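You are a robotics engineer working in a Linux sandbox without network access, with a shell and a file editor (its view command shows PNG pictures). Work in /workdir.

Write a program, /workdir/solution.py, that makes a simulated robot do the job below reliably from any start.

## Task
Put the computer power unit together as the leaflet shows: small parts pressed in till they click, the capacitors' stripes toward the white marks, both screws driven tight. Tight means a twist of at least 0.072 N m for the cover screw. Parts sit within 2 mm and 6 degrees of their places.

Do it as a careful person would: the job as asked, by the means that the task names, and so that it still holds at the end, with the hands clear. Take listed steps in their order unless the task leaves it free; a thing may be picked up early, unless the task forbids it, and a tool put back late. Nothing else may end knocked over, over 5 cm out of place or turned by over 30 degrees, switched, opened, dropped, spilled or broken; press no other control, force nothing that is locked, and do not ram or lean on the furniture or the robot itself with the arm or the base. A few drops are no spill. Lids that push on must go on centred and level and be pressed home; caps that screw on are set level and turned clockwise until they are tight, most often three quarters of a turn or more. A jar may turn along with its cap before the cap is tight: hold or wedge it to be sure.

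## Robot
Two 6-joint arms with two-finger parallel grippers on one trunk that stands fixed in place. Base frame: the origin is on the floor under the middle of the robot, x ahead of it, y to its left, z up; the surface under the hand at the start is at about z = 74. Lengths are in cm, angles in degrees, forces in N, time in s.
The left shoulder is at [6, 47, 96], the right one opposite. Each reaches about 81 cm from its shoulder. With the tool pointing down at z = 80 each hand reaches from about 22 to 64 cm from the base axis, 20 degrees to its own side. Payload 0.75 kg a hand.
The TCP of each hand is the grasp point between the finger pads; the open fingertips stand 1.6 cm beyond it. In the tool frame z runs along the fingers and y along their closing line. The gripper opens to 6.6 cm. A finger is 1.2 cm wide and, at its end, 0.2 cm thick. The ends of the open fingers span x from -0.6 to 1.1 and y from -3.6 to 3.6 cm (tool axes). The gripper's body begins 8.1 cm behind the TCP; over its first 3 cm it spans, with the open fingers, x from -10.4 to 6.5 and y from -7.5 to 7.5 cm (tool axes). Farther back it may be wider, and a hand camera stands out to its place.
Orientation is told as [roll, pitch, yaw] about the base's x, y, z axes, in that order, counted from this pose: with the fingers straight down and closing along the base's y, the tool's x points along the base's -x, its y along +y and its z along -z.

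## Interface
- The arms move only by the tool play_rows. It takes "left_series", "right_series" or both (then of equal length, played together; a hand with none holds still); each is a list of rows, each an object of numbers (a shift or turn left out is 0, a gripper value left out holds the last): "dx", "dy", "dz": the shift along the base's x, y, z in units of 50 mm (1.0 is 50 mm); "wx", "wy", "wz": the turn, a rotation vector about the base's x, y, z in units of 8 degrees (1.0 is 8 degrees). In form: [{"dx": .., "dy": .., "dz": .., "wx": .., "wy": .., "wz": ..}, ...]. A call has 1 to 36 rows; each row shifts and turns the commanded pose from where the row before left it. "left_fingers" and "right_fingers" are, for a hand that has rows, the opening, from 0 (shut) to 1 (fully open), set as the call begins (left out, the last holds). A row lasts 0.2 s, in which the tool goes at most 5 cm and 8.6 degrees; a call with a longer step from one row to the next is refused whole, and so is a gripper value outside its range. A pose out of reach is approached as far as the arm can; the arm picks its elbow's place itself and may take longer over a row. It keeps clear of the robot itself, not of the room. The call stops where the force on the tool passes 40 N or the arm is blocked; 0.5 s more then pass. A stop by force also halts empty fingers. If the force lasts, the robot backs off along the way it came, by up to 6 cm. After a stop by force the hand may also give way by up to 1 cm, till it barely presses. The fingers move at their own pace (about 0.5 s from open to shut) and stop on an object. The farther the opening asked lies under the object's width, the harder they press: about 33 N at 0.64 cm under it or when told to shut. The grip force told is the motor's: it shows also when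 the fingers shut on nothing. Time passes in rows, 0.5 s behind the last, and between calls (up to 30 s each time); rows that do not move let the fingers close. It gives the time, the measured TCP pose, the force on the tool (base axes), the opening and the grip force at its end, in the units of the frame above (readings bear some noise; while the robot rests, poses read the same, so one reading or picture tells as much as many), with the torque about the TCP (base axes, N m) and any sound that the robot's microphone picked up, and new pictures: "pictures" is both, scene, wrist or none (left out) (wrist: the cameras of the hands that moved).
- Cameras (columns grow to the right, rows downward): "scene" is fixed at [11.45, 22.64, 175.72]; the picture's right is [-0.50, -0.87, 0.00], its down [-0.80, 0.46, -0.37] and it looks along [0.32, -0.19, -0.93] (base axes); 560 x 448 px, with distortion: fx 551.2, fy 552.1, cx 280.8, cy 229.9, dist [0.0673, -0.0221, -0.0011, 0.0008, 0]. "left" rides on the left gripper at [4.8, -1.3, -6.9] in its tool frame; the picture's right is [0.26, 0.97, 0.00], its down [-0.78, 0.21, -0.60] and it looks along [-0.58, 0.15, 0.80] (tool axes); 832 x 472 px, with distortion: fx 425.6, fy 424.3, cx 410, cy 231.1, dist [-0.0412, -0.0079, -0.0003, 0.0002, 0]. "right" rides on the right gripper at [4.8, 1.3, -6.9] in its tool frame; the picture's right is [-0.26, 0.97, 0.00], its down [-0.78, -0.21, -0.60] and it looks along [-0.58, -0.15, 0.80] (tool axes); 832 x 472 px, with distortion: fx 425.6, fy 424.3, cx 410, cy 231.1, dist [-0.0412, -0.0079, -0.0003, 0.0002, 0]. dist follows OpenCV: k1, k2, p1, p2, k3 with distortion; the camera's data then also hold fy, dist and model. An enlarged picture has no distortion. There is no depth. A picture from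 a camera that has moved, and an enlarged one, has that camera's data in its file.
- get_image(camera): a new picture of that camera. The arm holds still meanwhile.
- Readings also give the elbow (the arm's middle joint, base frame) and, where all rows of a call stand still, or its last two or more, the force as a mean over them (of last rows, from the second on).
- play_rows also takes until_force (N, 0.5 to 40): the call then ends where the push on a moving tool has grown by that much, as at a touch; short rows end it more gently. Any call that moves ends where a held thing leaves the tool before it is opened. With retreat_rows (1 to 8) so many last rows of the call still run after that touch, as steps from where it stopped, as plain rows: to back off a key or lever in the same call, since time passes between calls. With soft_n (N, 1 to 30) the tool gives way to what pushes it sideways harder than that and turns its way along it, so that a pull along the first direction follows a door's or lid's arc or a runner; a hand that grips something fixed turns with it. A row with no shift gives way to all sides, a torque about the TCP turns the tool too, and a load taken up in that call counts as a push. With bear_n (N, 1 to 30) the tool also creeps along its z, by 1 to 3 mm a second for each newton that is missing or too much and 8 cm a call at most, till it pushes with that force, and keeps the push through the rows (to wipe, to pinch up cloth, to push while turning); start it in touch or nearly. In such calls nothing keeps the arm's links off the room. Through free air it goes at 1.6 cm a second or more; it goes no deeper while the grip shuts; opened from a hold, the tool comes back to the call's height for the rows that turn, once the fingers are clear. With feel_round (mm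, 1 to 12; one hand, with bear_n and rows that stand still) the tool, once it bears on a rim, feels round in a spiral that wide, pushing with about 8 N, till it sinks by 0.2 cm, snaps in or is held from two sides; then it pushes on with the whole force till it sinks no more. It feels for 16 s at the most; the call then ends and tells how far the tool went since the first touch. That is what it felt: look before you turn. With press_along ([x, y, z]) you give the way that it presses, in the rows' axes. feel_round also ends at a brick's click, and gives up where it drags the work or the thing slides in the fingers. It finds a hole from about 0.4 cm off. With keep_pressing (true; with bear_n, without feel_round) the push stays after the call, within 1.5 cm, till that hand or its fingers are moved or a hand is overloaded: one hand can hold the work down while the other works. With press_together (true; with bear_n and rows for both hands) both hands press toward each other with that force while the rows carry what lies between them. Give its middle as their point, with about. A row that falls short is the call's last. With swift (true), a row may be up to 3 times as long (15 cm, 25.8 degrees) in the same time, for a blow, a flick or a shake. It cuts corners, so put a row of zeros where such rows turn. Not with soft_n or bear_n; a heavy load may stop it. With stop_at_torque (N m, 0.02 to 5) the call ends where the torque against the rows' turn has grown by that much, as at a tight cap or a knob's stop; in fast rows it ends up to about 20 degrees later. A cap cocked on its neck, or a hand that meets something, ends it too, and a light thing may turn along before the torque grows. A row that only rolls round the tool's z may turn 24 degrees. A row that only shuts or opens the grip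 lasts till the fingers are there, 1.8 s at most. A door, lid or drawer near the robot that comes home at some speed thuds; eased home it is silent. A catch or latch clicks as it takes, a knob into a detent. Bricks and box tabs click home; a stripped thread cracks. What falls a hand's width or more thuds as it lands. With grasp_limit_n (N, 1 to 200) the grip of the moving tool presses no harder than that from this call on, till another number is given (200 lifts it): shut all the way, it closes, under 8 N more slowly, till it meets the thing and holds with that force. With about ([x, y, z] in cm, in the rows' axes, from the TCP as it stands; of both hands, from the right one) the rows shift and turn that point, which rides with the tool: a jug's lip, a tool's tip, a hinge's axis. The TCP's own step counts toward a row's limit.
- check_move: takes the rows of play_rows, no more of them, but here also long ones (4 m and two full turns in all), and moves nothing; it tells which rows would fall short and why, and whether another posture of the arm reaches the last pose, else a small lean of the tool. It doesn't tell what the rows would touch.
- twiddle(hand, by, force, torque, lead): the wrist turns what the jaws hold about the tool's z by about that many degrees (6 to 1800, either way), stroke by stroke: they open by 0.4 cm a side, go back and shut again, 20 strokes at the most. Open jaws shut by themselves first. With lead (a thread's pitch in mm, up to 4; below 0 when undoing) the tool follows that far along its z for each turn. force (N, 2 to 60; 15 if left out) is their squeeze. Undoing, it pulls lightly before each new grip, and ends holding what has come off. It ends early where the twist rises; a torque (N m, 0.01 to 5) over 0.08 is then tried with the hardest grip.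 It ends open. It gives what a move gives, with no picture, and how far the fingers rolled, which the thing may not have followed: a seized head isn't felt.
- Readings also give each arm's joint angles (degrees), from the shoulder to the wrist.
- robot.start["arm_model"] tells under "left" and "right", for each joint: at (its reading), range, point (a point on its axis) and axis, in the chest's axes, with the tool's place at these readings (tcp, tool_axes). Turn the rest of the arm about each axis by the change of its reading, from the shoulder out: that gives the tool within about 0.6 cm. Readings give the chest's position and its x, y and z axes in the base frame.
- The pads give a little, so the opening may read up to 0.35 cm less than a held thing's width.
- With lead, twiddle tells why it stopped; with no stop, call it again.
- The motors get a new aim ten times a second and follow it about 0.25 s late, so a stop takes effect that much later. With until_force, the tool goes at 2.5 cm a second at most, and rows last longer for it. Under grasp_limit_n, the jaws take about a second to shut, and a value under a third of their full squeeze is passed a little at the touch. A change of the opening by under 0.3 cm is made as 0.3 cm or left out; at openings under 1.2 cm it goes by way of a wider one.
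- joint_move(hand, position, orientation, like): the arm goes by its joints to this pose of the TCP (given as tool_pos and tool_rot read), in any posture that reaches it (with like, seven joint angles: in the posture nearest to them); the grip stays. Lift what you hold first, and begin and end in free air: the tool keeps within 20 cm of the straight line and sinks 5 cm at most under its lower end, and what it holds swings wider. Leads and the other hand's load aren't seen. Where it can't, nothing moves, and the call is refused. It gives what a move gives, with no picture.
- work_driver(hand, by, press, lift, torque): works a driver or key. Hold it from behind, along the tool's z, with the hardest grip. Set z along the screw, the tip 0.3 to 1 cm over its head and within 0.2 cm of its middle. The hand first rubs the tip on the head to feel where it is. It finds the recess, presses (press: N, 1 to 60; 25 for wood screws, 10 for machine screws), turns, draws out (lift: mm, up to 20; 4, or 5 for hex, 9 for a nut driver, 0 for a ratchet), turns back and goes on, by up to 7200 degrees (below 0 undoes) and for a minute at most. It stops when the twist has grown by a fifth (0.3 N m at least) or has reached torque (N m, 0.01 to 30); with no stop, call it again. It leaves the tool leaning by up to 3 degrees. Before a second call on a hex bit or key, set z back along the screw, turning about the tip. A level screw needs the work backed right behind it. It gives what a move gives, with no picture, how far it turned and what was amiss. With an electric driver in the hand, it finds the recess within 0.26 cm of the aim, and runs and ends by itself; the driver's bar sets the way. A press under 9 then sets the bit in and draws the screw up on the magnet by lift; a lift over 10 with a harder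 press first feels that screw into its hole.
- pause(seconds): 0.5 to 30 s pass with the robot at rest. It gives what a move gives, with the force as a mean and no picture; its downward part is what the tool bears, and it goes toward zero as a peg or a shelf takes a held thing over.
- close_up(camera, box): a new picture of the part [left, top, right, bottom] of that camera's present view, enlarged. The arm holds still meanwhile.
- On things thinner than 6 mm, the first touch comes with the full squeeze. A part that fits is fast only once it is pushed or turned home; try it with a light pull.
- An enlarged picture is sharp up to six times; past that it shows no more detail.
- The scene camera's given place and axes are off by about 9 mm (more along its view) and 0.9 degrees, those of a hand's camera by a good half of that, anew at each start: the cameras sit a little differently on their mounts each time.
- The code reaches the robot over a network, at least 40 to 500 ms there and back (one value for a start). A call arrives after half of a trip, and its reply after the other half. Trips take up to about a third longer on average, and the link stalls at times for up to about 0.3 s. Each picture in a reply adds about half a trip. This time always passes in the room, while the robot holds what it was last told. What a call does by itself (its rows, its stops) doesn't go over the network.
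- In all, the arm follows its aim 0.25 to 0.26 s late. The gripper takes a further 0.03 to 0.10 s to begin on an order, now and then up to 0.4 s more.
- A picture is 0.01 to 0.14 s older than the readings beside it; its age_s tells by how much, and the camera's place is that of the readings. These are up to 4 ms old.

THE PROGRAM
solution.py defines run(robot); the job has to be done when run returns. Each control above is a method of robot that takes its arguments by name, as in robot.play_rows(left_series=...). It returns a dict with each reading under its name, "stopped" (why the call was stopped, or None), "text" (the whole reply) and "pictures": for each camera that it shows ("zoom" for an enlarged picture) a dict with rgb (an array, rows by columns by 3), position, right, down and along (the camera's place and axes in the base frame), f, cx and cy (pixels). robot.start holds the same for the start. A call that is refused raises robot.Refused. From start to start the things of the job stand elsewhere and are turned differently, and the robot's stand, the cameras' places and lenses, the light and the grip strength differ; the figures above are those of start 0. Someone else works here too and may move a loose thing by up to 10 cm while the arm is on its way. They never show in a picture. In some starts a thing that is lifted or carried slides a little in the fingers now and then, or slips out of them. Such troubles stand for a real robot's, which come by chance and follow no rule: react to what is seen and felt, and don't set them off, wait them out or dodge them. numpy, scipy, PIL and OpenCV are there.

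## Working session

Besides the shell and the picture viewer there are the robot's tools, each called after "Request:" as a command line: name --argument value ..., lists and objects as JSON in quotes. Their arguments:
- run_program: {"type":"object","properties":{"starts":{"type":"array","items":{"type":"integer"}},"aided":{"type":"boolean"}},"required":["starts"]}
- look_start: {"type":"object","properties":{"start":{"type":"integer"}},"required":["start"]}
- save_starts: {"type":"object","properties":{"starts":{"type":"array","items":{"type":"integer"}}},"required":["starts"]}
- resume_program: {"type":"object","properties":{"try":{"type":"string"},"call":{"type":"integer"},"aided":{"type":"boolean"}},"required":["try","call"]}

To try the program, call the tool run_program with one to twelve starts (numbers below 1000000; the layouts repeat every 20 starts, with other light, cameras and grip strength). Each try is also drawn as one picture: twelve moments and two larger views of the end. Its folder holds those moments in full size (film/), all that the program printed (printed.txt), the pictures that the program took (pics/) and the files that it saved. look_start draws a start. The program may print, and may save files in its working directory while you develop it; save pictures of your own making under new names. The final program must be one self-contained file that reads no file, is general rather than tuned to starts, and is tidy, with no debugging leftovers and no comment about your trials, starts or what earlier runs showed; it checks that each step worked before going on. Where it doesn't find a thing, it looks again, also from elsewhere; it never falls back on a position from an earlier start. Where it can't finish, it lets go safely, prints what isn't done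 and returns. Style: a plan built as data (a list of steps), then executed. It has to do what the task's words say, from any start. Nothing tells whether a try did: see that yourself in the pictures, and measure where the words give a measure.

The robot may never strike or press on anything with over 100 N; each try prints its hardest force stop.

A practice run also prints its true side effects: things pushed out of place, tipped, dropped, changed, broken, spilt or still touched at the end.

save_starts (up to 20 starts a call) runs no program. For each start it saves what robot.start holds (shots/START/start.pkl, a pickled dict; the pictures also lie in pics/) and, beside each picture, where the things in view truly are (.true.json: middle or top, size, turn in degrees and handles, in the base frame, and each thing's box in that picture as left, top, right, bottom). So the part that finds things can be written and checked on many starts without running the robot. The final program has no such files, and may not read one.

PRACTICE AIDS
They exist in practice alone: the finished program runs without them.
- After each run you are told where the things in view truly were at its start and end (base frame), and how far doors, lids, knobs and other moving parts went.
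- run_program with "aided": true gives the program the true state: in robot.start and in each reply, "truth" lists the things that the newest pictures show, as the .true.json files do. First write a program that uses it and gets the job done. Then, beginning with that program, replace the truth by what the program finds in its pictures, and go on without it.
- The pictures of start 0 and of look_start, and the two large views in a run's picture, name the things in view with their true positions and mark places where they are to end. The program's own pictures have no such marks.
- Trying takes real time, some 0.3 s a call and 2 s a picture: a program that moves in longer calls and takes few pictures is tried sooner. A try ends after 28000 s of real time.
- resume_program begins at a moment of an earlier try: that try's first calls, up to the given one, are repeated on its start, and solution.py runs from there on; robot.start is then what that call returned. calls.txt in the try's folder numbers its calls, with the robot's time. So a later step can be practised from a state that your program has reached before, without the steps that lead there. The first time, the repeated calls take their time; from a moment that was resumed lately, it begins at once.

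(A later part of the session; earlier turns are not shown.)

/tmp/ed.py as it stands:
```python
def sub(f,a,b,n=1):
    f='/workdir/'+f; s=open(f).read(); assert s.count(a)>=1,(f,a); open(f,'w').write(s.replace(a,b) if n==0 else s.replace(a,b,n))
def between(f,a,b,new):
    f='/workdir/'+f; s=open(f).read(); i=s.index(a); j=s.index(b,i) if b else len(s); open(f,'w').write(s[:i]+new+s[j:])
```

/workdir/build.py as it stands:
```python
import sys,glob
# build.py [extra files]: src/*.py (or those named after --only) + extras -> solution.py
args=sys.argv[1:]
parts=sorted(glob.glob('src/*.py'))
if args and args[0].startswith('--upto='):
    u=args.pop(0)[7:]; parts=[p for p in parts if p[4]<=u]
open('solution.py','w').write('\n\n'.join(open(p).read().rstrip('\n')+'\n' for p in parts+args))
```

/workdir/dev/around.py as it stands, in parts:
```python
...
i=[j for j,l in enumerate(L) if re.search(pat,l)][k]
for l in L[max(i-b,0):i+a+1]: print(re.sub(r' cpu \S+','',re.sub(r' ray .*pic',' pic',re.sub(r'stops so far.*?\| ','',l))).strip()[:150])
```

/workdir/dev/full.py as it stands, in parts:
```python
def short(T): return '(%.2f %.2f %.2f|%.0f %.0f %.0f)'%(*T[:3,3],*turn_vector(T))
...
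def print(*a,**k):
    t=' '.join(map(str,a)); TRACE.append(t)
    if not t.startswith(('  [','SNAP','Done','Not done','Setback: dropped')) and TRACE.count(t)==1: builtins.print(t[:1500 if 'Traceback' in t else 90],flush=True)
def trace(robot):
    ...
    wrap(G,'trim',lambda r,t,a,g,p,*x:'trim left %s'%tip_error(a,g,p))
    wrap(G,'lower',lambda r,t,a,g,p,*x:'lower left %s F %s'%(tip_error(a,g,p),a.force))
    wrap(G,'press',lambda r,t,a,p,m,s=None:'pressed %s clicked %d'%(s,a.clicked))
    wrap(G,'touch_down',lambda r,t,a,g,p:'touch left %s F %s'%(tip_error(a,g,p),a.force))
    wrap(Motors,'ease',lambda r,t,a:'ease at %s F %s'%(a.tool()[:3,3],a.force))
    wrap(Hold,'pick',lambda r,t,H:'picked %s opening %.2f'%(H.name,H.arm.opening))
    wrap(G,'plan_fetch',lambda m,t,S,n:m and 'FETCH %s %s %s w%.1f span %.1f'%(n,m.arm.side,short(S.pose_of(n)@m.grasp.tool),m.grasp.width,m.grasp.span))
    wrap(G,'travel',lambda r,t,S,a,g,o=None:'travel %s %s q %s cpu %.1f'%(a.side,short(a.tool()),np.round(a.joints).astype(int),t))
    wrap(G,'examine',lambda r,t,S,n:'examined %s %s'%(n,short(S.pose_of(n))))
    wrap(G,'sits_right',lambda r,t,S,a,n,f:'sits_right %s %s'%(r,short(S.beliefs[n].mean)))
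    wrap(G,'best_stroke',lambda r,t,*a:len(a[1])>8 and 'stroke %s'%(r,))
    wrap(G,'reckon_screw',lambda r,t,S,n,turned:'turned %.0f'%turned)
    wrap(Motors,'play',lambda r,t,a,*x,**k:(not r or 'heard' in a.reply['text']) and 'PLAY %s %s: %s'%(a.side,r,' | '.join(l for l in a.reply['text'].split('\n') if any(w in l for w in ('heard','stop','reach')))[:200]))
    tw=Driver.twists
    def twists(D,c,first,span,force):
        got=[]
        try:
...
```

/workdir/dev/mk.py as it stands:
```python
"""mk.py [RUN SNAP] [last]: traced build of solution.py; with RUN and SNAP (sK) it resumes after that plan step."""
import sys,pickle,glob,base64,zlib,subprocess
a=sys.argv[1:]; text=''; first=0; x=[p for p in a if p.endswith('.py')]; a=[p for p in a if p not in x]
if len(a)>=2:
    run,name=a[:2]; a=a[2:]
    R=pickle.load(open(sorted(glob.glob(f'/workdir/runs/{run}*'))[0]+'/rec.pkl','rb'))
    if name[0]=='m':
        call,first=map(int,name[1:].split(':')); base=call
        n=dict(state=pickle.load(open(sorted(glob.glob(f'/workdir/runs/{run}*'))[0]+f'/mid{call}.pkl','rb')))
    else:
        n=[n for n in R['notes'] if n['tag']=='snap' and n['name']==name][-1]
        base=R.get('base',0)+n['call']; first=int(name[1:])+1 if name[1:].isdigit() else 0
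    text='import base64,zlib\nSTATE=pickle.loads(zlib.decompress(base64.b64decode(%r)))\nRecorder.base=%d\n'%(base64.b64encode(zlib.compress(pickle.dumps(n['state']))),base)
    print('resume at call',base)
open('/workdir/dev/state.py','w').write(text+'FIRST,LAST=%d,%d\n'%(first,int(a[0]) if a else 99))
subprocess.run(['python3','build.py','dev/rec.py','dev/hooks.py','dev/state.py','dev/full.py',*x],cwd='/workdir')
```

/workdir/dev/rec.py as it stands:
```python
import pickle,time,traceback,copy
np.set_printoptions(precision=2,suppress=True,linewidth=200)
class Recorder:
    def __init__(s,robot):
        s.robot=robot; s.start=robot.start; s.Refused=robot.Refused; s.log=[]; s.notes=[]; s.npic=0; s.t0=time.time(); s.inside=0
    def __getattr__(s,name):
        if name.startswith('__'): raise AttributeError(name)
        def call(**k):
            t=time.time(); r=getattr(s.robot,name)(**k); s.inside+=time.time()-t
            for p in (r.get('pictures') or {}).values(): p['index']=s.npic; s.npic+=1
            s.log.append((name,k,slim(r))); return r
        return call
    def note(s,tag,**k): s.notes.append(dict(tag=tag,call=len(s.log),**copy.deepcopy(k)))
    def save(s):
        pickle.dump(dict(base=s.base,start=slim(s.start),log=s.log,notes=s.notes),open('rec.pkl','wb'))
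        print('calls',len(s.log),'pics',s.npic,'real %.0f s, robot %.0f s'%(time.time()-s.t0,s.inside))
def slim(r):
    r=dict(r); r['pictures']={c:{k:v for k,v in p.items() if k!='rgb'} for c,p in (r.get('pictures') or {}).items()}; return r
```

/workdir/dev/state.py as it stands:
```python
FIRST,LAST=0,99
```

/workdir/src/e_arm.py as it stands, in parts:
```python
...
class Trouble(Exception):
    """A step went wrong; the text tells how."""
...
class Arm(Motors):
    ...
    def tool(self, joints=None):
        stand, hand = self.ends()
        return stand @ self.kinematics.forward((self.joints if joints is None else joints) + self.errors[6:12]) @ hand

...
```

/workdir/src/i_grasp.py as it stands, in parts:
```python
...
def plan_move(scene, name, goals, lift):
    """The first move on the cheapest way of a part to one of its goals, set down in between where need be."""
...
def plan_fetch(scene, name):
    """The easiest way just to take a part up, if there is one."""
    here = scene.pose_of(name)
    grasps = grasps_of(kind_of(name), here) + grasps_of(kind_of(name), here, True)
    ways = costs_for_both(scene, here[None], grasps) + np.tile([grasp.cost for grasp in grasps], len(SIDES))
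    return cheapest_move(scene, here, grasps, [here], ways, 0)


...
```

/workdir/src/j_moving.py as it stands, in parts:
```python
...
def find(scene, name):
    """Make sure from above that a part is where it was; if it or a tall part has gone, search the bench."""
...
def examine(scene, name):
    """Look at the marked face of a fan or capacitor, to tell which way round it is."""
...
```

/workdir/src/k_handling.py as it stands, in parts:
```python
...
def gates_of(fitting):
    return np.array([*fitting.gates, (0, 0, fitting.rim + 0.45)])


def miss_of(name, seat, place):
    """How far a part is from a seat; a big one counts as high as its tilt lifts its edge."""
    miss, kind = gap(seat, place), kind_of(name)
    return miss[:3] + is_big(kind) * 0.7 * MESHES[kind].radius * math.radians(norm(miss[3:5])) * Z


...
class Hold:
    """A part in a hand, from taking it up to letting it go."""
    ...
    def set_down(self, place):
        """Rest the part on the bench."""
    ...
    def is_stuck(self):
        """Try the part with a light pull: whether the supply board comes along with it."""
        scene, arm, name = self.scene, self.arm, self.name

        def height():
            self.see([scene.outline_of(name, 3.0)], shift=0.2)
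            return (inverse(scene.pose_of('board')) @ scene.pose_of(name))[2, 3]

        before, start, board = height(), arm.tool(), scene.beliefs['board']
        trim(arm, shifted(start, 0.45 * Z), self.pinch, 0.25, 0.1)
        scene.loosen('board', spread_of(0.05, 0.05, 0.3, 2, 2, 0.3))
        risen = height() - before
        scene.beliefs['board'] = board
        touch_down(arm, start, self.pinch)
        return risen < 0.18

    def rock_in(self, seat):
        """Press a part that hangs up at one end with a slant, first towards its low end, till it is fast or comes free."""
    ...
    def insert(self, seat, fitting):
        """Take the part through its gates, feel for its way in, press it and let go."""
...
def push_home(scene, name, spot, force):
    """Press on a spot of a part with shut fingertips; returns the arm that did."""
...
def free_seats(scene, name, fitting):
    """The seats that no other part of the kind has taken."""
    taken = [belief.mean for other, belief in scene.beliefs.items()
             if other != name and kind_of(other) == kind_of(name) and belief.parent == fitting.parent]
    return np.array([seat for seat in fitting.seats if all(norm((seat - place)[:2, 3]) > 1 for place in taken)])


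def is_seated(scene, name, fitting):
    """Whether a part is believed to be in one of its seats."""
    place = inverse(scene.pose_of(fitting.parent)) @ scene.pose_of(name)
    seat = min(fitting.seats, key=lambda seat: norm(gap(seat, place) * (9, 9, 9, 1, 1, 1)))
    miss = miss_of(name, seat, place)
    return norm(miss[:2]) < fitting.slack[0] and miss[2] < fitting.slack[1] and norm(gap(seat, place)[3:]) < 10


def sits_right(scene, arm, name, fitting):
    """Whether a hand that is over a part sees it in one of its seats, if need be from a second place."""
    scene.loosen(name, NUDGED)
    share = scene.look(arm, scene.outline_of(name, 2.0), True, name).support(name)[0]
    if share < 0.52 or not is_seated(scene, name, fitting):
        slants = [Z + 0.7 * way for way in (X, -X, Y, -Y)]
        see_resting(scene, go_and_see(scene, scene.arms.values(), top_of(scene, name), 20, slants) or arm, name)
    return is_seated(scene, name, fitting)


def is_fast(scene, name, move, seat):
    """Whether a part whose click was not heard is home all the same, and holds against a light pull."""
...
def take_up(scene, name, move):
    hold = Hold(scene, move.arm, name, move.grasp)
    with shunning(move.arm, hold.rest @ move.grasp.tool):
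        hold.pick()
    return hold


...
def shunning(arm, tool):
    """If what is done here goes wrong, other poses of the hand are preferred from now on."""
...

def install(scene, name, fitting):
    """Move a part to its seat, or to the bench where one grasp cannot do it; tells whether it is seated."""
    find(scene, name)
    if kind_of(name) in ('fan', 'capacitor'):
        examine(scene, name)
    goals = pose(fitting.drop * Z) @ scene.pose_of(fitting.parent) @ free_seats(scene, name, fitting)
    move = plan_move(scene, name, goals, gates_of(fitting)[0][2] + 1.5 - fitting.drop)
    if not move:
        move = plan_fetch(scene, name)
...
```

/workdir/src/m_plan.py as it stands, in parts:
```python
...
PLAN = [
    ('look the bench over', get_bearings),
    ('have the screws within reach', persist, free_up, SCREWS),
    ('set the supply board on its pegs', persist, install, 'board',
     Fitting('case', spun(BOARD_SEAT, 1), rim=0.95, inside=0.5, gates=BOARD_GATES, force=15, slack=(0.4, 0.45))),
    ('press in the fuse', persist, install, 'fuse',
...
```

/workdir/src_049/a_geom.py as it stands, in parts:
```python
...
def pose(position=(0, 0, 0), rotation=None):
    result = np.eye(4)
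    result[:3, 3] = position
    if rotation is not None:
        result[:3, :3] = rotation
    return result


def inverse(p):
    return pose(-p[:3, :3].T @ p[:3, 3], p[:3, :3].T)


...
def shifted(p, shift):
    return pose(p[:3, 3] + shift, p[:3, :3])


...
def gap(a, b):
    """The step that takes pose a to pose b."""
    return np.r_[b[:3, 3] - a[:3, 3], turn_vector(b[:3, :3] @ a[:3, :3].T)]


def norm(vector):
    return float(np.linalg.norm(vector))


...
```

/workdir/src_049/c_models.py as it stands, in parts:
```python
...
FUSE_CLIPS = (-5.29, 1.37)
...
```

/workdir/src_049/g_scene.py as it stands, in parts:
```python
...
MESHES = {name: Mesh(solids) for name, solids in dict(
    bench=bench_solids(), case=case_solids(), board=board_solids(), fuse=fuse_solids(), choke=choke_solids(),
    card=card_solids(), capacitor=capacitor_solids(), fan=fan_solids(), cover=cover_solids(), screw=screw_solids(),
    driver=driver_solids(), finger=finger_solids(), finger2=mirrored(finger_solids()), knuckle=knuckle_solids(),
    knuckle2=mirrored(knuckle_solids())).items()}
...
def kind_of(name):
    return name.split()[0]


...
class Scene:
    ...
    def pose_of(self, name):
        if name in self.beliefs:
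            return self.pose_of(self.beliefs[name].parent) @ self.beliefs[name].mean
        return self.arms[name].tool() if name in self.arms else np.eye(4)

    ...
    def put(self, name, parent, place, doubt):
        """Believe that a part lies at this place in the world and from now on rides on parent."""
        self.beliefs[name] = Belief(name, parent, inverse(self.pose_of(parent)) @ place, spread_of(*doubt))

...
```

```bash
cd /workdir && cat > /tmp/e6.py <<'EOF'
import sys; sys.path.insert(0,'dev')
from ed import *
K='src/k_handling.py'
between(K,"def is_seated(","def sits_right(",'''def nearest_seat(scene, name, fitting):
    """The place in the world of the seat that a part is closest to."""
    places = scene.pose_of(fitting.parent) @ np.array(fitting.seats)
    return min(places, key=lambda place: norm(gap(place, scene.pose_of(name)) * (9, 9, 9, 1, 1, 1)))


def is_seated(scene, name, fitting):
    """Whether a part is believed to be in one of its seats."""
    seat, place = nearest_seat(scene, name, fitting), scene.pose_of(name)
    miss = miss_of(name, seat, place)
    return norm(miss[:2]) < fitting.slack[0] and miss[2] < fitting.slack[1] and norm(gap(seat, place)[3:]) < 10


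''')
between(K,"def install(",None,'''def move_on(scene, name, fitting):
    """Move a part to its seat, or to the bench where one grasp cannot do it; tells whether it is seated."""
    goals = pose(fitting.drop * Z) @ scene.pose_of(fitting.parent) @ free_seats(scene, name, fitting)
    move = plan_move(scene, name, goals, gates_of(fitting)[0][2] + 1.5 - fitting.drop)
    if not move:
        move = plan_fetch(scene, name)
        if not move:
            raise Trouble(f'no hand can take the {name}')
        take_up(scene, name, move)
        return False
    seat = inverse(scene.pose_of(fitting.parent)) @ shifted(move.target, -fitting.drop * Z)
    hold, arm = take_up(scene, name, move), move.arm
    for other in scene.arms.values():
        other.clicked = False
    with shunning(arm, move.target @ move.grasp.tool):
        if not move.final:
            hold.set_down(move.target)
            return False
        hold.insert(seat, fitting)
    if fitting.top and not arm.clicked:
        arm = push_home(scene, name, fitting.top, fitting.force)
    if fitting.snaps and not arm.clicked and not is_fast(scene, name, move, seat):
        raise Trouble(f'the {name} has not clicked')
    if not fitting.snaps and not sits_right(scene, arm, name, fitting):
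        raise Trouble(f'the {name} does not sit right')
    return True


def install(scene, name, fitting):
    """Find a part and bring it a move closer to its seat; tells whether it is seated."""
    find(scene, name)
    if kind_of(name) in ('fan', 'capacitor'):
        examine(scene, name)
    if (fitting.snaps or not is_seated(scene, name, fitting)) and not move_on(scene, name, fitting):
        return False
    tilt = 2 / MESHES[kind_of(name)].radius
    scene.put(name, fitting.parent, nearest_seat(scene, name, fitting), (0.05, 0.05, 0.03, tilt, tilt, tilt))
    return True
''')
EOF
python3 /tmp/e6.py; export OMP_NUM_THREADS=1 OPENBLAS_NUM_THREADS=1; python3 dev/mid.py 049_start72 266 & python3 dev/mid.py 049_start71 400; wait
cat > dev/x1.py <<'EOF'
def rel(S,n='fuse'):
    T=inverse(S.pose_of('board'))@S.pose_of(n); return short(T)
def experiment(S):
    H=S.hold; old=Hold.is_stuck
    def stuck(h):
        r=old(h); print('stuck',r,rel(S)); return r
    Hold.is_stuck=stuck
    print('first',H.is_stuck())
    H.rock_in(pose((*FUSE_CLIPS,1.07))); print('clicked',H.arm.clicked,rel(S))
EOF
python3 dev/mk.py 049_start72 m266:3 dev/x1.py
```

```text
saved 266 fuse
Setback: the card has not clicked.
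saved 400 None
resume at call 266
```

Request:
resume_program --try "049_start72" --call 266

```text
start 72: the program ran to its end; ended at 461 s after 21 calls; force stops 1, the hardest at 40 N; side effects: psu fuse is still touched; picture: runs/050_start72/film.png
truly, at the start (base frame, cm): supply board middle [53.5, 17.6, 78.6], turned -90.0 degrees; case fan middle [52.7, 37.8, 79.2], turned 86.0 degrees; supply cover middle [52.5, -19.0, 79.8], turned -90.0 degrees; ceramic fuse middle [36.0, 17.5, 76.3], turned -90.0 degrees; copper choke middle [38.0, 6.5, 75.8], turned 85.0 degrees; control card middle [36.0, 27.0, 77.8], turned -90.0 degrees; capacitor middle [44.2, 34.4, 76.3], turned 72.0 degrees; capacitor middle [35.5, 1.0, 76.3], turned 13.0 degrees; cover screw middle [35.4, -24.0, 75.5], turned -102.0 degrees; cross screwdriver middle [38.8, -30.9, 85.4], turned -115.0 degrees; steel supply case middle [48.5, 0.4, 79.3], turned -90.0 degrees; brown work board middle [47.5, 0.5, 78.3], turned -90.0 degrees
truly, at the end (base frame, cm): supply board middle [48.4, 1.1, 78.3], turned -90.0 degrees; case fan middle [52.7, 37.8, 79.2], turned 86.0 degrees; supply cover middle [52.5, -19.0, 79.8], turned -90.0 degrees; ceramic fuse middle [43.1, 2.4, 77.4], turned -90.0 degrees; copper choke middle [38.0, 6.5, 75.8], turned 85.0 degrees; control card middle [36.0, 27.0, 77.8], turned -90.0 degrees; capacitor middle [44.2, 34.4, 76.3], turned 72.0 degrees; capacitor middle [35.5, 1.0, 76.3], turned 13.0 degrees; cover screw middle [35.4, -24.0, 75.5], turned -102.0 degrees; brown work board middle [47.5, 0.5, 78.3], turned -90.0 degrees; steel supply case middle [48.4, 0.4, 79.3], turned -90.0 degrees; cross screwdriver middle [38.8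, -30.9, 85.4], turned -115.0 degrees; power unit leaflet middle [76.0, -11.0, 87.3], turned -85.0 degrees
stuck True (-5.40 1.45 1.65|-3 1 -1)
first True
clicked True (-5.31 1.31 1.34|-6 2 -2)
calls 21 pics 3 real 59 s, robot 58 s
```

```bash
cd /workdir && cat runs/050_start72/trace.txt | cut -c1-150 | sed 's/ ray .*pic/ pic/'; cat > dev/x1.py <<'EOF'
def experiment(S):
    f=PLAN[5][4]; n='card'; old=Hold.is_stuck
    def stuck(h):
        r=old(h); print('stuck',r,short(inverse(S.pose_of('board'))@S.pose_of(n))); return r
    Hold.is_stuck=stuck
    goals=S.pose_of('board')@np.array(f.seats); move=plan_move(S,n,goals,2.5)
    print('fast',is_fast(S,n,move,f.seats[0]))
EOF
python3 dev/mk.py 049_start71 m400:5 dev/x1.py
```

```text
  [267 t0] look lz reg 0.68/814 fuse 0.82/32 (-5.43 2.12 2.58|-3 1 -2) pic 0
  [270 t441] trim left [ 0.02 -0.05  0.05 -0.23  0.14  0.28]
  [271 t441] look lz reg 0.74/786 fuse 0.79/30 (-5.43 2.17 2.99|-3 0 -2) pic 1
  [276 t448] touch left [ 0.03 -0.06 -0.04  0.06  0.25 -0.35] F [ 5.  -7.6 -3. ]
stuck True (-5.40 1.45 1.65|-3 1 -1)
first True
  [277 t448] look lz reg 0.70/901 fuse 0.83/50 (-5.49 2.17 2.81|-6 1 -2) pic 2
  [281 t454] PLAY left False: stops so far: 1, the hardest at 40 N | stopped in row 2 (left hand): the force on the tool passed its limit at 40 N (the
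  [283 t456] pressed [ 0.  1. -0.] clicked 0
  [286 t460] PLAY left True: heard: snap | stops so far: 1, the hardest at 40 N
  [287 t461] pressed [-0. -1.  0.] clicked 1
clicked True (-5.31 1.31 1.34|-6 2 -2)
calls 21 pics 3 real 59 s, robot 58 s
resume at call 400
```

Request:
resume_program --try "049_start71" --call 400

```text
start 71: the program ran to its end; ended at 678 s after 31 calls; force stops 1, the hardest at 40 N; side effects: none; picture: runs/051_start71/film.png
truly, at the start (base frame, cm): supply board middle [43.5, 27.6, 78.6], turned -90.0 degrees; case fan middle [52.0, 39.8, 79.2], turned 3.0 degrees; supply cover middle [42.5, -9.0, 79.8], turned -90.0 degrees; ceramic fuse middle [26.0, 27.5, 76.3], turned -90.0 degrees; copper choke middle [41.5, 44.1, 75.8], turned -170.0 degrees; control card middle [26.0, 37.0, 77.8], turned -90.0 degrees; capacitor middle [26.4, 42.1, 76.3], turned 83.0 degrees; capacitor middle [46.7, 46.3, 76.3], turned -99.0 degrees; cover screw middle [29.2, 16.6, 75.5], turned 60.0 degrees; cover screw middle [35.5, -18.4, 75.5], turned 143.0 degrees; steel supply case middle [38.5, 10.4, 79.3], turned -90.0 degrees; brown work board middle [37.5, 10.5, 78.3], turned -90.0 degrees; cross screwdriver middle [28.8, -20.9, 85.4], turned -115.0 degrees; power unit leaflet middle [67.1, 13.3, 87.3], turned -85.0 degrees
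truly, at the end (base frame, cm): supply board middle [38.4, 11.2, 78.3], turned -89.0 degrees; case fan middle [52.0, 39.8, 79.2], turned 3.0 degrees; supply cover middle [42.5, -9.0, 79.8], turned -90.0 degrees; ceramic fuse middle [33.1, 12.5, 77.4], turned -89.0 degrees; copper choke middle [37.8, 14.1, 78.1], turned 91.0 degrees; control card middle [35.0, 10.2, 78.8], turned -90.0 degrees; capacitor middle [26.4, 42.1, 76.3], turned 83.0 degrees; capacitor middle [46.7, 46.3, 76.3], turned -99.0 degrees; cover screw middle [35.5, -18.4, 75.5], turned 143.0 degrees; steel supply case middle [38.4, 10.4, 79.3], turned -90.0 degrees; brown work board middle [37.5, 10.5, 78.3], turned -90.0 degrees; cross screwdriver middle [28.8, -20.9, 85.4], turned -115.0 degrees; power unit leaflet middle [67.1, 13.3, 87.3], turned -85.0 degrees; replacement battery middle [46.5, -63.5, 74.9], turned 2.0 degrees
stuck True (-3.55 -0.90 0.14|1 4 1)
fast True
calls 31 pics 5 real 58 s, robot 56 s
```

```bash
cd /workdir && cat > /tmp/e7.py <<'EOF'
import sys; sys.path.insert(0,'dev')
from ed import *
K='src/k_handling.py'
sub(K,"before, start, board = height(), arm.tool(), scene.beliefs['board']","before, start, beliefs = height(), arm.tool(), dict(scene.beliefs)")
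sub(K,"        scene.beliefs['board'] = board\n","        scene.beliefs = beliefs\n")
EOF
python3 /tmp/e7.py; export OMP_NUM_THREADS=1 OPENBLAS_NUM_THREADS=1; python3 dev/mid.py 049_start69 624; sed -i "s/f=PLAN\[5\]\[4\]; n='card'/f=PLAN[6][4]; n='capacitor 1'/" dev/x1.py;  python3 dev/mk.py 049_start69 m624:6 dev/x1.py
```

```text
Setback: the capacitor 1 is not where it was.
Setback: the capacitor 1 has not clicked.
saved 624 None
resume at call 624
```

Request:
resume_program --try "049_start69" --call 624

```text
start 69: the program ran to its end; ended at 1073 s after 33 calls; force stops 1, the hardest at 41 N; side effects: none; picture: runs/052_start69/film.png
truly, at the start (base frame, cm): supply board middle [53.5, 17.6, 78.6], turned -90.0 degrees; case fan middle [51.4, 34.7, 79.2], turned -159.0 degrees; supply cover middle [54.4, -25.4, 79.8], turned -90.0 degrees; ceramic fuse middle [36.0, 17.5, 76.3], turned -90.0 degrees; copper choke middle [43.3, 29.9, 75.8], turned 142.0 degrees; control card middle [36.0, 27.0, 77.8], turned -90.0 degrees; capacitor middle [34.0, 34.7, 76.3], turned 161.0 degrees; capacitor middle [44.3, 21.7, 76.3], turned -12.0 degrees; cover screw middle [41.6, -27.0, 75.5], turned -56.0 degrees; cover screw middle [34.8, -3.8, 75.5], turned -161.0 degrees; cross screwdriver middle [38.8, -30.9, 85.4], turned -114.0 degrees; steel supply case middle [48.5, 0.4, 79.3], turned -90.0 degrees; brown work board middle [47.5, 0.5, 78.3], turned -90.0 degrees
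truly, at the end (base frame, cm): supply board middle [48.4, 1.1, 78.3], turned -90.0 degrees; case fan middle [51.4, 34.7, 79.2], turned -159.0 degrees; supply cover middle [54.4, -25.4, 79.8], turned -90.0 degrees; ceramic fuse middle [43.1, 2.5, 77.4], turned -90.0 degrees; copper choke middle [47.8, 4.1, 78.1], turned 89.0 degrees; control card middle [45.0, 0.2, 78.8], turned -89.0 degrees; capacitor middle [34.0, 34.7, 76.3], turned 161.0 degrees; capacitor middle [52.7, 0.3, 78.4], turned -89.0 degrees; cover screw middle [34.7, -3.8, 75.5], turned -161.0 degrees; steel supply case middle [48.4, 0.4, 79.3], turned -90.0 degrees; brown work board middle [47.5, 0.5, 78.3], turned -90.0 degrees; power unit leaflet middle [77.4, 8.6, 87.3], turned -87.0 degrees; cross screwdriver middle [38.8, -30.9, 85.4], turned -115.0 degrees
stuck False (4.20 -0.86 0.22|0 2 0)
fast False
calls 33 pics 5 real 50 s, robot 49 s
```

```bash
cd /workdir && sed -i "s/    wrap(G,'examine',/    wrap(Hold,'is_stuck',lambda r,t,H:'STUCK %s'%r)\n    wrap(G,'examine',/" dev/full.py && python3 dev/mk.py && rm -rf src_053 && cp -r src src_053
```

```text
(no output)
```

Request:
run_program --starts '[80,81,82,83,84,85,86,87,88,89,91,92]'

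```text
start 80: the program ran to its end; ended at 3069 s after 1655 calls; force stops 0; side effects: none; picture: runs/053_start80/film.png
truly, at the start (base frame, cm): supply board middle [48.5, 22.6, 78.6], turned -90.0 degrees; case fan middle [35.4, 37.4, 79.2], turned 164.0 degrees; supply cover middle [47.4, -17.9, 79.8], turned 69.0 degrees; ceramic fuse middle [31.0, 22.5, 76.3], turned -90.0 degrees; copper choke middle [43.6, 37.6, 75.8], turned -58.0 degrees; control card middle [31.0, 32.0, 77.8], turned -90.0 degrees; capacitor middle [32.5, -3.2, 76.3], turned 76.0 degrees; capacitor middle [52.4, 41.1, 76.3], turned -55.0 degrees; cover screw middle [37.7, -4.1, 75.5], turned -167.0 degrees; cover screw middle [35.2, -19.8, 75.5], turned 155.0 degrees; cross screwdriver middle [33.8, -25.9, 85.4], turned -115.0 degrees; steel supply case middle [43.5, 5.4, 79.3], turned -90.0 degrees; brown work board middle [42.5, 5.5, 78.3], turned -90.0 degrees; power unit leaflet middle [72.1, 3.7, 87.3], turned -86.0 degrees
truly, at the end (base frame, cm): case fan middle [41.4, -0.5, 79.4], turned -90.0 degrees; supply cover middle [43.6, 5.4, 80.5], turned 90.0 degrees; cross screwdriver middle [33.9, -25.9, 85.4], turned -102.0 degrees
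Setback: the fingers did not close on the screw 2.
Setback: the screw 2 does not come up.
calls 1655 pics 348 real 4201 s, robot 3833 s

start 81: the program ran to its end; ended at 2518 s after 1319 calls; force stops 0; side effects: none; picture: runs/053_start81/film.png
truly, at the start (base frame, cm): supply board middle [38.5, 27.6, 78.6], turned -90.0 degrees; case fan middle [35.8, 47.6, 79.2], turned 83.0 degrees; supply cover middle [38.6, -16.2, 79.8], turned -81.0 degrees; copper choke middle [43.1, 43.4, 75.8], turned -118.0 degrees; control card middle [21.0, 37.0, 77.8], turned -90.0 degrees; capacitor middle [31.9, -3.6, 76.3], turned -26.0 degrees; capacitor middle [37.4, 37.0, 76.3], turned 93.0 degrees; cover screw middle [47.0, 16.2, 75.5], turned -18.0 degrees; cross screwdriver middle [23.8, -20.9, 85.4], turned -115.0 degrees; steel supply case middle [33.5, 10.4, 79.3], turned -90.0 degrees; brown work board middle [32.5, 10.5, 78.3], turned -90.0 degrees; power unit leaflet middle [63.6, 6.9, 87.3], turned -91.0 degrees
truly, at the end (base frame, cm): supply cover middle [33.5, 10.4, 80.5], turned 90.0 degrees; cross screwdriver middle [23.7, -20.6, 85.4], turned -94.0 degrees; replacement battery middle [41.5, -63.5, 74.9], turned 2.0 degrees
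Setback: the capacitor 2 is not where it was.
calls 1319 pics 299 real 3580 s, robot 3207 s

start 82: the program ran to its end; ended at 3913 s after 1890 calls; force stops 0; side effects: none; picture: runs/053_start82/film.png
truly, at the start (base frame, cm): supply board middle [43.5, 17.6, 78.6], turned -90.0 degrees; case fan middle [28.0, 35.8, 79.2], turned -114.0 degrees; supply cover middle [42.5, -19.0, 79.8], turned -90.0 degrees; ceramic fuse middle [26.0, 17.5, 76.3], turned -90.0 degrees; copper choke middle [33.2, 18.2, 76.0], turned -54.0 degrees; control card middle [26.0, 27.0, 77.8], turned -90.0 degrees; capacitor middle [50.9, -0.2, 76.3], turned -7.0 degrees; capacitor middle [24.9, 12.5, 76.3], turned -16.0 degrees; cover screw middle [25.8, -23.8, 75.5], turned -151.0 degrees; cover screw middle [50.5, 5.4, 75.5], turned -16.0 degrees; steel supply case middle [38.5, 0.4, 79.3], turned -90.0 degrees; cross screwdriver middle [28.8, -30.9, 85.4], turned -115.0 degrees; brown work board middle [37.5, 0.5, 78.3], turned -90.0 degrees; power unit leaflet middle [65.1, -12.2, 87.3], turned -92.0 degrees
truly, at the end (base frame, cm): supply cover middle [38.4, 0.5, 80.5], turned 90.0 degrees; cover screw middle [25.8, -23.8, 75.5], turned -151.0 degrees; cover screw middle [49.7, 25.3, 75.5], turned 44.0 degrees; cross screwdriver middle [28.8, -30.9, 85.4], turned -115.0 degrees
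Setback: the capacitor 2 has not clicked.
Setback: the cover has slipped.
Setback: the cover is not to be found.
Could not put on the cover: the cover is not to be found.
calls 1890 pics 510 real 3615 s, robot 3103 s

start 83: the program ran to its end; ended at 2792 s after 1513 calls; force stops 0; side effects: none; picture: runs/053_start83/film.png
truly, at the start (base frame, cm): supply board middle [48.5, 17.6, 78.6], turned -90.0 degrees; case fan middle [54.3, 34.2, 79.2], turned 23.0 degrees; supply cover middle [46.1, -28.3, 79.8], turned -96.0 degrees; ceramic fuse middle [31.0, 17.5, 76.3], turned -90.0 degrees; copper choke middle [41.6, 38.3, 75.8], turned 163.0 degrees; control card middle [31.0, 27.0, 77.8], turned -90.0 degrees; capacitor middle [32.6, -9.6, 76.3], turned 2.0 degrees; capacitor middle [39.2, 20.8, 76.3], turned 6.0 degrees; cover screw middle [28.8, -19.7, 75.5], turned 155.0 degrees; cover screw middle [35.2, -24.7, 75.5], turned -47.0 degrees; cross screwdriver middle [33.8, -30.9, 85.4], turned -114.0 degrees; steel supply case middle [43.5, 0.4, 79.3], turned -90.0 degrees; brown work board middle [42.5, 0.5, 78.3], turned -90.0 degrees; power unit leaflet middle [71.0, -3.4, 87.3], turned -86.0 degrees
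truly, at the end (base frame, cm): supply cover middle [43.5, 0.5, 80.5], turned 90.0 degrees; cover screw middle [48.3, -5.9, 83.3], turned 12.0 degrees; cross screwdriver middle [33.8, -30.6, 85.4], turned -93.0 degrees
calls 1513 pics 335 real 4012 s, robot 3645 s

start 84: the program ran to its end; ended at 638 s after 378 calls; force stops 0; side effects: none; picture: runs/053_start84/film.png
truly, at the start (base frame, cm): supply board middle [48.5, 22.6, 78.6], turned -90.0 degrees; case fan middle [52.9, 42.1, 79.2], turned 115.0 degrees; supply cover middle [46.7, -15.0, 79.8], turned 78.0 degrees; ceramic fuse middle [31.0, 22.5, 76.3], turned -90.0 degrees; copper choke middle [30.1, 17.8, 75.8], turned 154.0 degrees; control card middle [31.0, 32.0, 77.8], turned -90.0 degrees; capacitor middle [44.0, 40.7, 76.3], turned -24.0 degrees; capacitor middle [55.6, 2.4, 76.3], turned 176.0 degrees; cover screw middle [29.6, -9.6, 75.5], turned -125.0 degrees; cover screw middle [29.2, 4.5, 75.5], turned 71.0 degrees; cross screwdriver middle [33.8, -25.9, 85.4], turned -114.0 degrees; steel supply case middle [43.5, 5.4, 79.3], turned -90.0 degrees; brown work board middle [42.5, 5.5, 78.3], turned -90.0 degrees; power unit leaflet middle [73.3, -0.9, 87.3], turned -91.0 degrees
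truly, at the end (base frame, cm): supply board middle [43.4, 6.2, 78.3], turned -90.0 degrees; case fan middle [52.9, 42.1, 79.2], turned 115.0 degrees; supply cover middle [46.7, -15.0, 79.8], turned 78.0 degrees; ceramic fuse middle [38.1, 7.6, 77.5], turned -90.0 degrees; copper choke middle [42.8, 9.2, 78.1], turned -89.0 degrees; control card middle [40.0, 5.3, 78.8], turned -90.0 degrees; capacitor middle [44.0, 40.7, 76.3], turned -24.0 degrees; capacitor middle [52.5, -2.9, 76.3], turned 170.0 degrees; cover screw middle [29.6, -9.6, 75.5], turned -125.0 degrees; cover screw middle [29.2, 4.5, 75.5], turned 71.0 degrees; cross screwdriver middle [33.8, -25.9, 85.4], turned -115.0 degrees
Setback: the capacitor 1 is not where it was.
Setback: no hand can take the capacitor 1.
Could not press in the first capacitor: no hand can take the capacitor 1.
calls 378 pics 117 real 752 s, robot 590 s

start 85: the program ran to its end; ended at 3329 s after 1649 calls; force stops 0; side effects: none; picture: runs/053_start85/film.png
truly, at the start (base frame, cm): supply board middle [53.5, 17.6, 78.6], turned -90.0 degrees; case fan middle [50.9, 33.6, 79.2], turned -121.0 degrees; supply cover middle [52.7, -22.7, 79.8], turned -78.0 degrees; ceramic fuse middle [36.0, 17.5, 76.3], turned -90.0 degrees; copper choke middle [38.1, 6.1, 75.8], turned -46.0 degrees; control card middle [36.0, 27.0, 77.8], turned -90.0 degrees; capacitor middle [42.1, 32.8, 76.3], turned -177.0 degrees; capacitor middle [35.7, 1.5, 76.3], turned 126.0 degrees; cover screw middle [35.7, 10.1, 75.5], turned 67.0 degrees; cover screw middle [43.0, -10.9, 75.5], turned -112.0 degrees; cross screwdriver middle [38.8, -30.9, 85.4], turned -114.0 degrees; steel supply case middle [48.5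, 0.4, 79.3], turned -90.0 degrees; brown work board middle [47.5, 0.5, 78.3], turned -90.0 degrees
truly, at the end (base frame, cm): supply board middle [47.8, -0.4, 78.8], turned -89.0 degrees; case fan middle [45.8, -7.2, 79.9], turned -89.0 degrees; supply cover middle [52.7, -22.7, 79.8], turned -78.0 degrees; ceramic fuse middle [42.5, 0.8, 78.0], turned -89.0 degrees; copper choke middle [47.2, 2.5, 78.6], turned 92.0 degrees; control card middle [44.4, -1.5, 79.3], turned -89.0 degrees; capacitor middle [52.1, -1.2, 78.8], turned -83.0 degrees; capacitor middle [52.1, 2.3, 78.8], turned -78.0 degrees; cover screw middle [35.7, 10.1, 75.5], turned 67.0 degrees; cover screw middle [43.0, -10.9, 75.5], turned -112.0 degrees; cross screwdriver middle [38.8, -30.9, 85.4], turned -115.0 degrees
Setback: the fan does not come up.
Setback: the right hand was stopped short of its goal.
Setback: the cover is not to be found.
Setback: the fan is not to be found.
Setback: the fan is not where it was.
Setback: no hand can take the fan.
Could not slide in the fan: no hand can take the fan.
calls 1649 pics 458 real 3158 s, robot 2665 s

start 86: the program ran to its end; ended at 724 s after 370 calls; force stops 0; side effects: none; picture: runs/053_start86/film.png
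truly, at the start (base frame, cm): supply board middle [43.5, 17.6, 78.6], turned -90.0 degrees; case fan middle [47.5, 34.8, 79.2], turned -138.0 degrees; supply cover middle [42.5, -19.0, 79.8], turned -90.0 degrees; ceramic fuse middle [26.0, 17.5, 76.3], turned -90.0 degrees; copper choke middle [31.9, 32.5, 75.8], turned -83.0 degrees; control card middle [26.0, 27.0, 77.8], turned -90.0 degrees; capacitor middle [43.6, 10.5, 76.3], turned -108.0 degrees; capacitor middle [50.6, -2.2, 76.3], turned -45.0 degrees; cover screw middle [26.0, -16.5, 75.5], turned -104.0 degrees; cover screw middle [29.7, 10.5, 75.5], turned -167.0 degrees; cross screwdriver middle [28.8, -30.9, 85.4], turned -115.0 degrees; steel supply case middle [38.5, 0.4, 79.3], turned -90.0 degrees; brown work board middle [37.5, 0.5, 78.3], turned -90.0 degrees; power unit leaflet middle [64.9, -9.3, 87.3], turned -91.0 degrees
truly, at the end (base frame, cm): supply board middle [38.5, 1.2, 78.3], turned -89.0 degrees; case fan middle [47.5, 34.8, 79.2], turned -138.0 degrees; supply cover middle [43.2, -28.2, 79.8], turned -90.0 degrees; ceramic fuse middle [33.2, 2.4, 77.5], turned -89.0 degrees; copper choke middle [37.8, 4.1, 78.1], turned -90.0 degrees; control card middle [35.1, 0.2, 78.8], turned -89.0 degrees; capacitor middle [43.6, 10.5, 76.3], turned -108.0 degrees; capacitor middle [25.1, -14.6, 76.3], turned -86.0 degrees; cover screw middle [26.0, -16.5, 75.5], turned -105.0 degrees; cover screw middle [29.7, 10.5, 75.5], turned -167.0 degrees; cross screwdriver middle [28.8, -30.9, 85.4], turned -115.0 degrees
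Setback: the right hand was stopped short of its goal.
Setback: the right hand finds no clear way.
Could not press in the first capacitor: the right hand finds no clear way.
Trouble in clearing the hands: the right hand finds no clear way.
calls 370 pics 95 real 1021 s, robot 699 s

start 87: the program ran to its end; ended at 2873 s after 1334 calls; force stops 0; side effects: psu driver is still touched; picture: runs/053_start87/film.png
truly, at the start (base frame, cm): supply board middle [43.5, 17.6, 78.6], turned -90.0 degrees; case fan middle [32.2, 37.4, 79.2], turned 116.0 degrees; supply cover middle [43.7, -20.3, 79.8], turned 88.0 degrees; ceramic fuse middle [26.0, 17.5, 76.3], turned -90.0 degrees; copper choke middle [41.7, 31.6, 75.8], turned 78.0 degrees; control card middle [26.0, 27.0, 77.8], turned -90.0 degrees; capacitor middle [50.8, 0.8, 76.3], turned 128.0 degrees; capacitor middle [26.5, -8.0, 76.3], turned -51.0 degrees; cover screw middle [30.7, -24.4, 75.5], turned -160.0 degrees; cover screw middle [27.8, -2.5, 75.5], turned -134.0 degrees; cross screwdriver middle [28.8, -30.9, 85.4], turned -115.0 degrees; steel supply case middle [38.5, 0.4, 79.3], turned -90.0 degrees; brown work board middle [37.5, 0.5, 78.3], turned -90.0 degrees; power unit leaflet middle [67.4, -0.4, 87.3], turned -93.0 degrees
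truly, at the end (base frame, cm): supply board middle [38.5, 1.1, 78.3], turned -90.0 degrees; supply cover middle [38.6, 0.5, 80.5], turned -90.0 degrees; copper choke middle [37.9, 4.1, 78.1], turned 90.0 degrees; capacitor middle [42.8, 3.8, 78.3], turned -88.0 degrees; cover screw middle [43.3, -5.9, 83.3], turned 41.0 degrees; cover screw middle [33.7, 6.9, 83.3], turned 24.0 degrees
Setback: the driver has turned in the fingers.
Setback: the right hand was stopped on its way.
Setback: the driver is not where it was.
Could not drive the first screw tight: the driver is not where it was.
calls 1334 pics 312 real 3715 s, robot 3283 s

start 88: the program ran to its end; ended at 2789 s after 1612 calls; force stops 1, the hardest at 40 N; side effects: none; picture: runs/053_start88/film.png
truly, at the start (base frame, cm): supply board middle [53.5, 17.6, 78.6], turned -90.0 degrees; case fan middle [59.5, 25.3, 79.2], turned -94.0 degrees; supply cover middle [52.6, -28.7, 79.8], turned -8.0 degrees; ceramic fuse middle [36.0, 17.5, 76.3], turned -90.0 degrees; copper choke middle [34.1, -1.3, 75.8], turned -50.0 degrees; control card middle [36.0, 27.0, 77.8], turned -90.0 degrees; capacitor middle [48.5, 37.0, 76.3], turned 141.0 degrees; capacitor middle [38.0, -6.0, 76.3], turned 120.0 degrees; cover screw middle [37.3, -2.7, 75.5], turned 144.0 degrees; cover screw middle [40.3, 11.5, 75.5], turned -148.0 degrees; cross screwdriver middle [38.8, -30.9, 85.4], turned -114.0 degrees; steel supply case middle [48.5, 0.4, 79.3], turned -90.0 degrees; brown work board middle [47.5, 0.5, 78.3], turned -90.0 degrees
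truly, at the end (base frame, cm): case fan middle [46.4, -5.6, 79.4], turned -90.0 degrees; supply cover middle [48.6, 0.5, 80.5], turned -90.0 degrees; cross screwdriver middle [38.8, -31.0, 85.4], turned -100.0 degrees
Setback: the fingers did not close on the screw 1.
calls 1612 pics 344 real 3814 s, robot 3455 s

start 89: the program ran to its end; ended at 3468 s after 1772 calls; force stops 1, the hardest at 40 N; side effects: none; picture: runs/053_start89/film.png
truly, at the start (base frame, cm): supply board middle [53.5, 17.6, 78.6], turned -90.0 degrees; case fan middle [51.4, 34.7, 79.2], turned -159.0 degrees; supply cover middle [54.4, -25.4, 79.8], turned -90.0 degrees; ceramic fuse middle [36.0, 17.5, 76.3], turned -90.0 degrees; copper choke middle [43.3, 29.9, 75.8], turned 142.0 degrees; control card middle [36.0, 27.0, 77.8], turned -90.0 degrees; capacitor middle [34.0, 34.7, 76.3], turned 161.0 degrees; capacitor middle [44.3, 21.7, 76.3], turned -12.0 degrees; cover screw middle [41.6, -27.1, 75.5], turned -56.0 degrees; cover screw middle [34.8, -3.8, 75.5], turned -161.0 degrees; cross screwdriver middle [38.8, -30.9, 85.4], turned -115.0 degrees; steel supply case middle [48.5, 0.4, 79.3], turned -90.0 degrees; brown work board middle [47.5, 0.5, 78.3], turned -90.0 degrees
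truly, at the end (base frame, cm): supply cover middle [48.5, 0.5, 80.5], turned 90.0 degrees; cover screw middle [53.3, -6.0, 83.3], turned -50.0 degrees; cross screwdriver middle [38.7, -30.7, 85.4], turned -94.0 degrees
Setback: the choke has not clicked.
Setback: the screw 2 has slid in the fingers.
calls 1772 pics 367 real 4506 s, robot 4194 s

start 91: the program ran to its end; ended at 2686 s after 1294 calls; force stops 0; side effects: none; picture: runs/053_start91/film.png
truly, at the start (base frame, cm): supply board middle [43.5, 27.6, 78.6], turned -90.0 degrees; case fan middle [52.0, 39.8, 79.2], turned 3.0 degrees; supply cover middle [42.5, -9.0, 79.8], turned -90.0 degrees; copper choke middle [41.5, 44.1, 75.8], turned -170.0 degrees; control card middle [26.0, 37.0, 77.8], turned -90.0 degrees; capacitor middle [26.4, 42.1, 76.3], turned 83.0 degrees; capacitor middle [46.7, 46.3, 76.3], turned -99.0 degrees; cover screw middle [35.5, -18.4, 75.5], turned 143.0 degrees; cross screwdriver middle [28.8, -20.9, 85.4], turned -115.0 degrees; steel supply case middle [38.5, 10.4, 79.3], turned -90.0 degrees; brown work board middle [37.5, 10.5, 78.3], turned -90.0 degrees; power unit leaflet middle [67.1, 13.3, 87.3], turned -85.0 degrees
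truly, at the end (base frame, cm): case fan middle [36.3, 4.4, 79.4], turned -90.0 degrees; supply cover middle [38.6, 10.5, 80.5], turned -90.0 degrees; cross screwdriver middle [28.3, -20.8, 85.4], turned -51.0 degrees; replacement battery middle [46.5, -63.5, 74.9], turned 2.0 degrees
calls 1294 pics 281 real 3696 s, robot 3352 s

start 92: the program ran to its end; ended at 3541 s after 1698 calls; force stops 0; side effects: none; picture: runs/053_start92/film.png
truly, at the start (base frame, cm): supply board middle [53.5, 17.6, 78.6], turned -90.0 degrees; case fan middle [52.7, 37.8, 79.2], turned 86.0 degrees; supply cover middle [52.5, -19.0, 79.8], turned -90.0 degrees; ceramic fuse middle [36.0, 17.5, 76.3], turned -90.0 degrees; copper choke middle [38.0, 6.5, 75.8], turned 85.0 degrees; control card middle [36.0, 27.0, 77.8], turned -90.0 degrees; capacitor middle [44.2, 34.4, 76.3], turned 72.0 degrees; capacitor middle [35.5, 1.0, 76.3], turned 13.0 degrees; cover screw middle [35.4, -24.0, 75.5], turned -102.0 degrees; cross screwdriver middle [38.8, -30.9, 85.4], turned -115.0 degrees; steel supply case middle [48.5, 0.4, 79.3], turned -90.0 degrees; brown work board middle [47.5, 0.5, 78.3], turned -90.0 degrees; power unit leaflet middle [76.0, -11.0, 87.3], turned -85.0 degrees
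truly, at the end (base frame, cm): case fan middle [46.4, -5.5, 79.4], turned -90.0 degrees; supply cover middle [48.6, 0.4, 80.5], turned -90.0 degrees; cross screwdriver middle [38.8, -30.8, 85.4], turned -99.0 degrees
calls 1698 pics 368 real 4647 s, robot 4289 s
```

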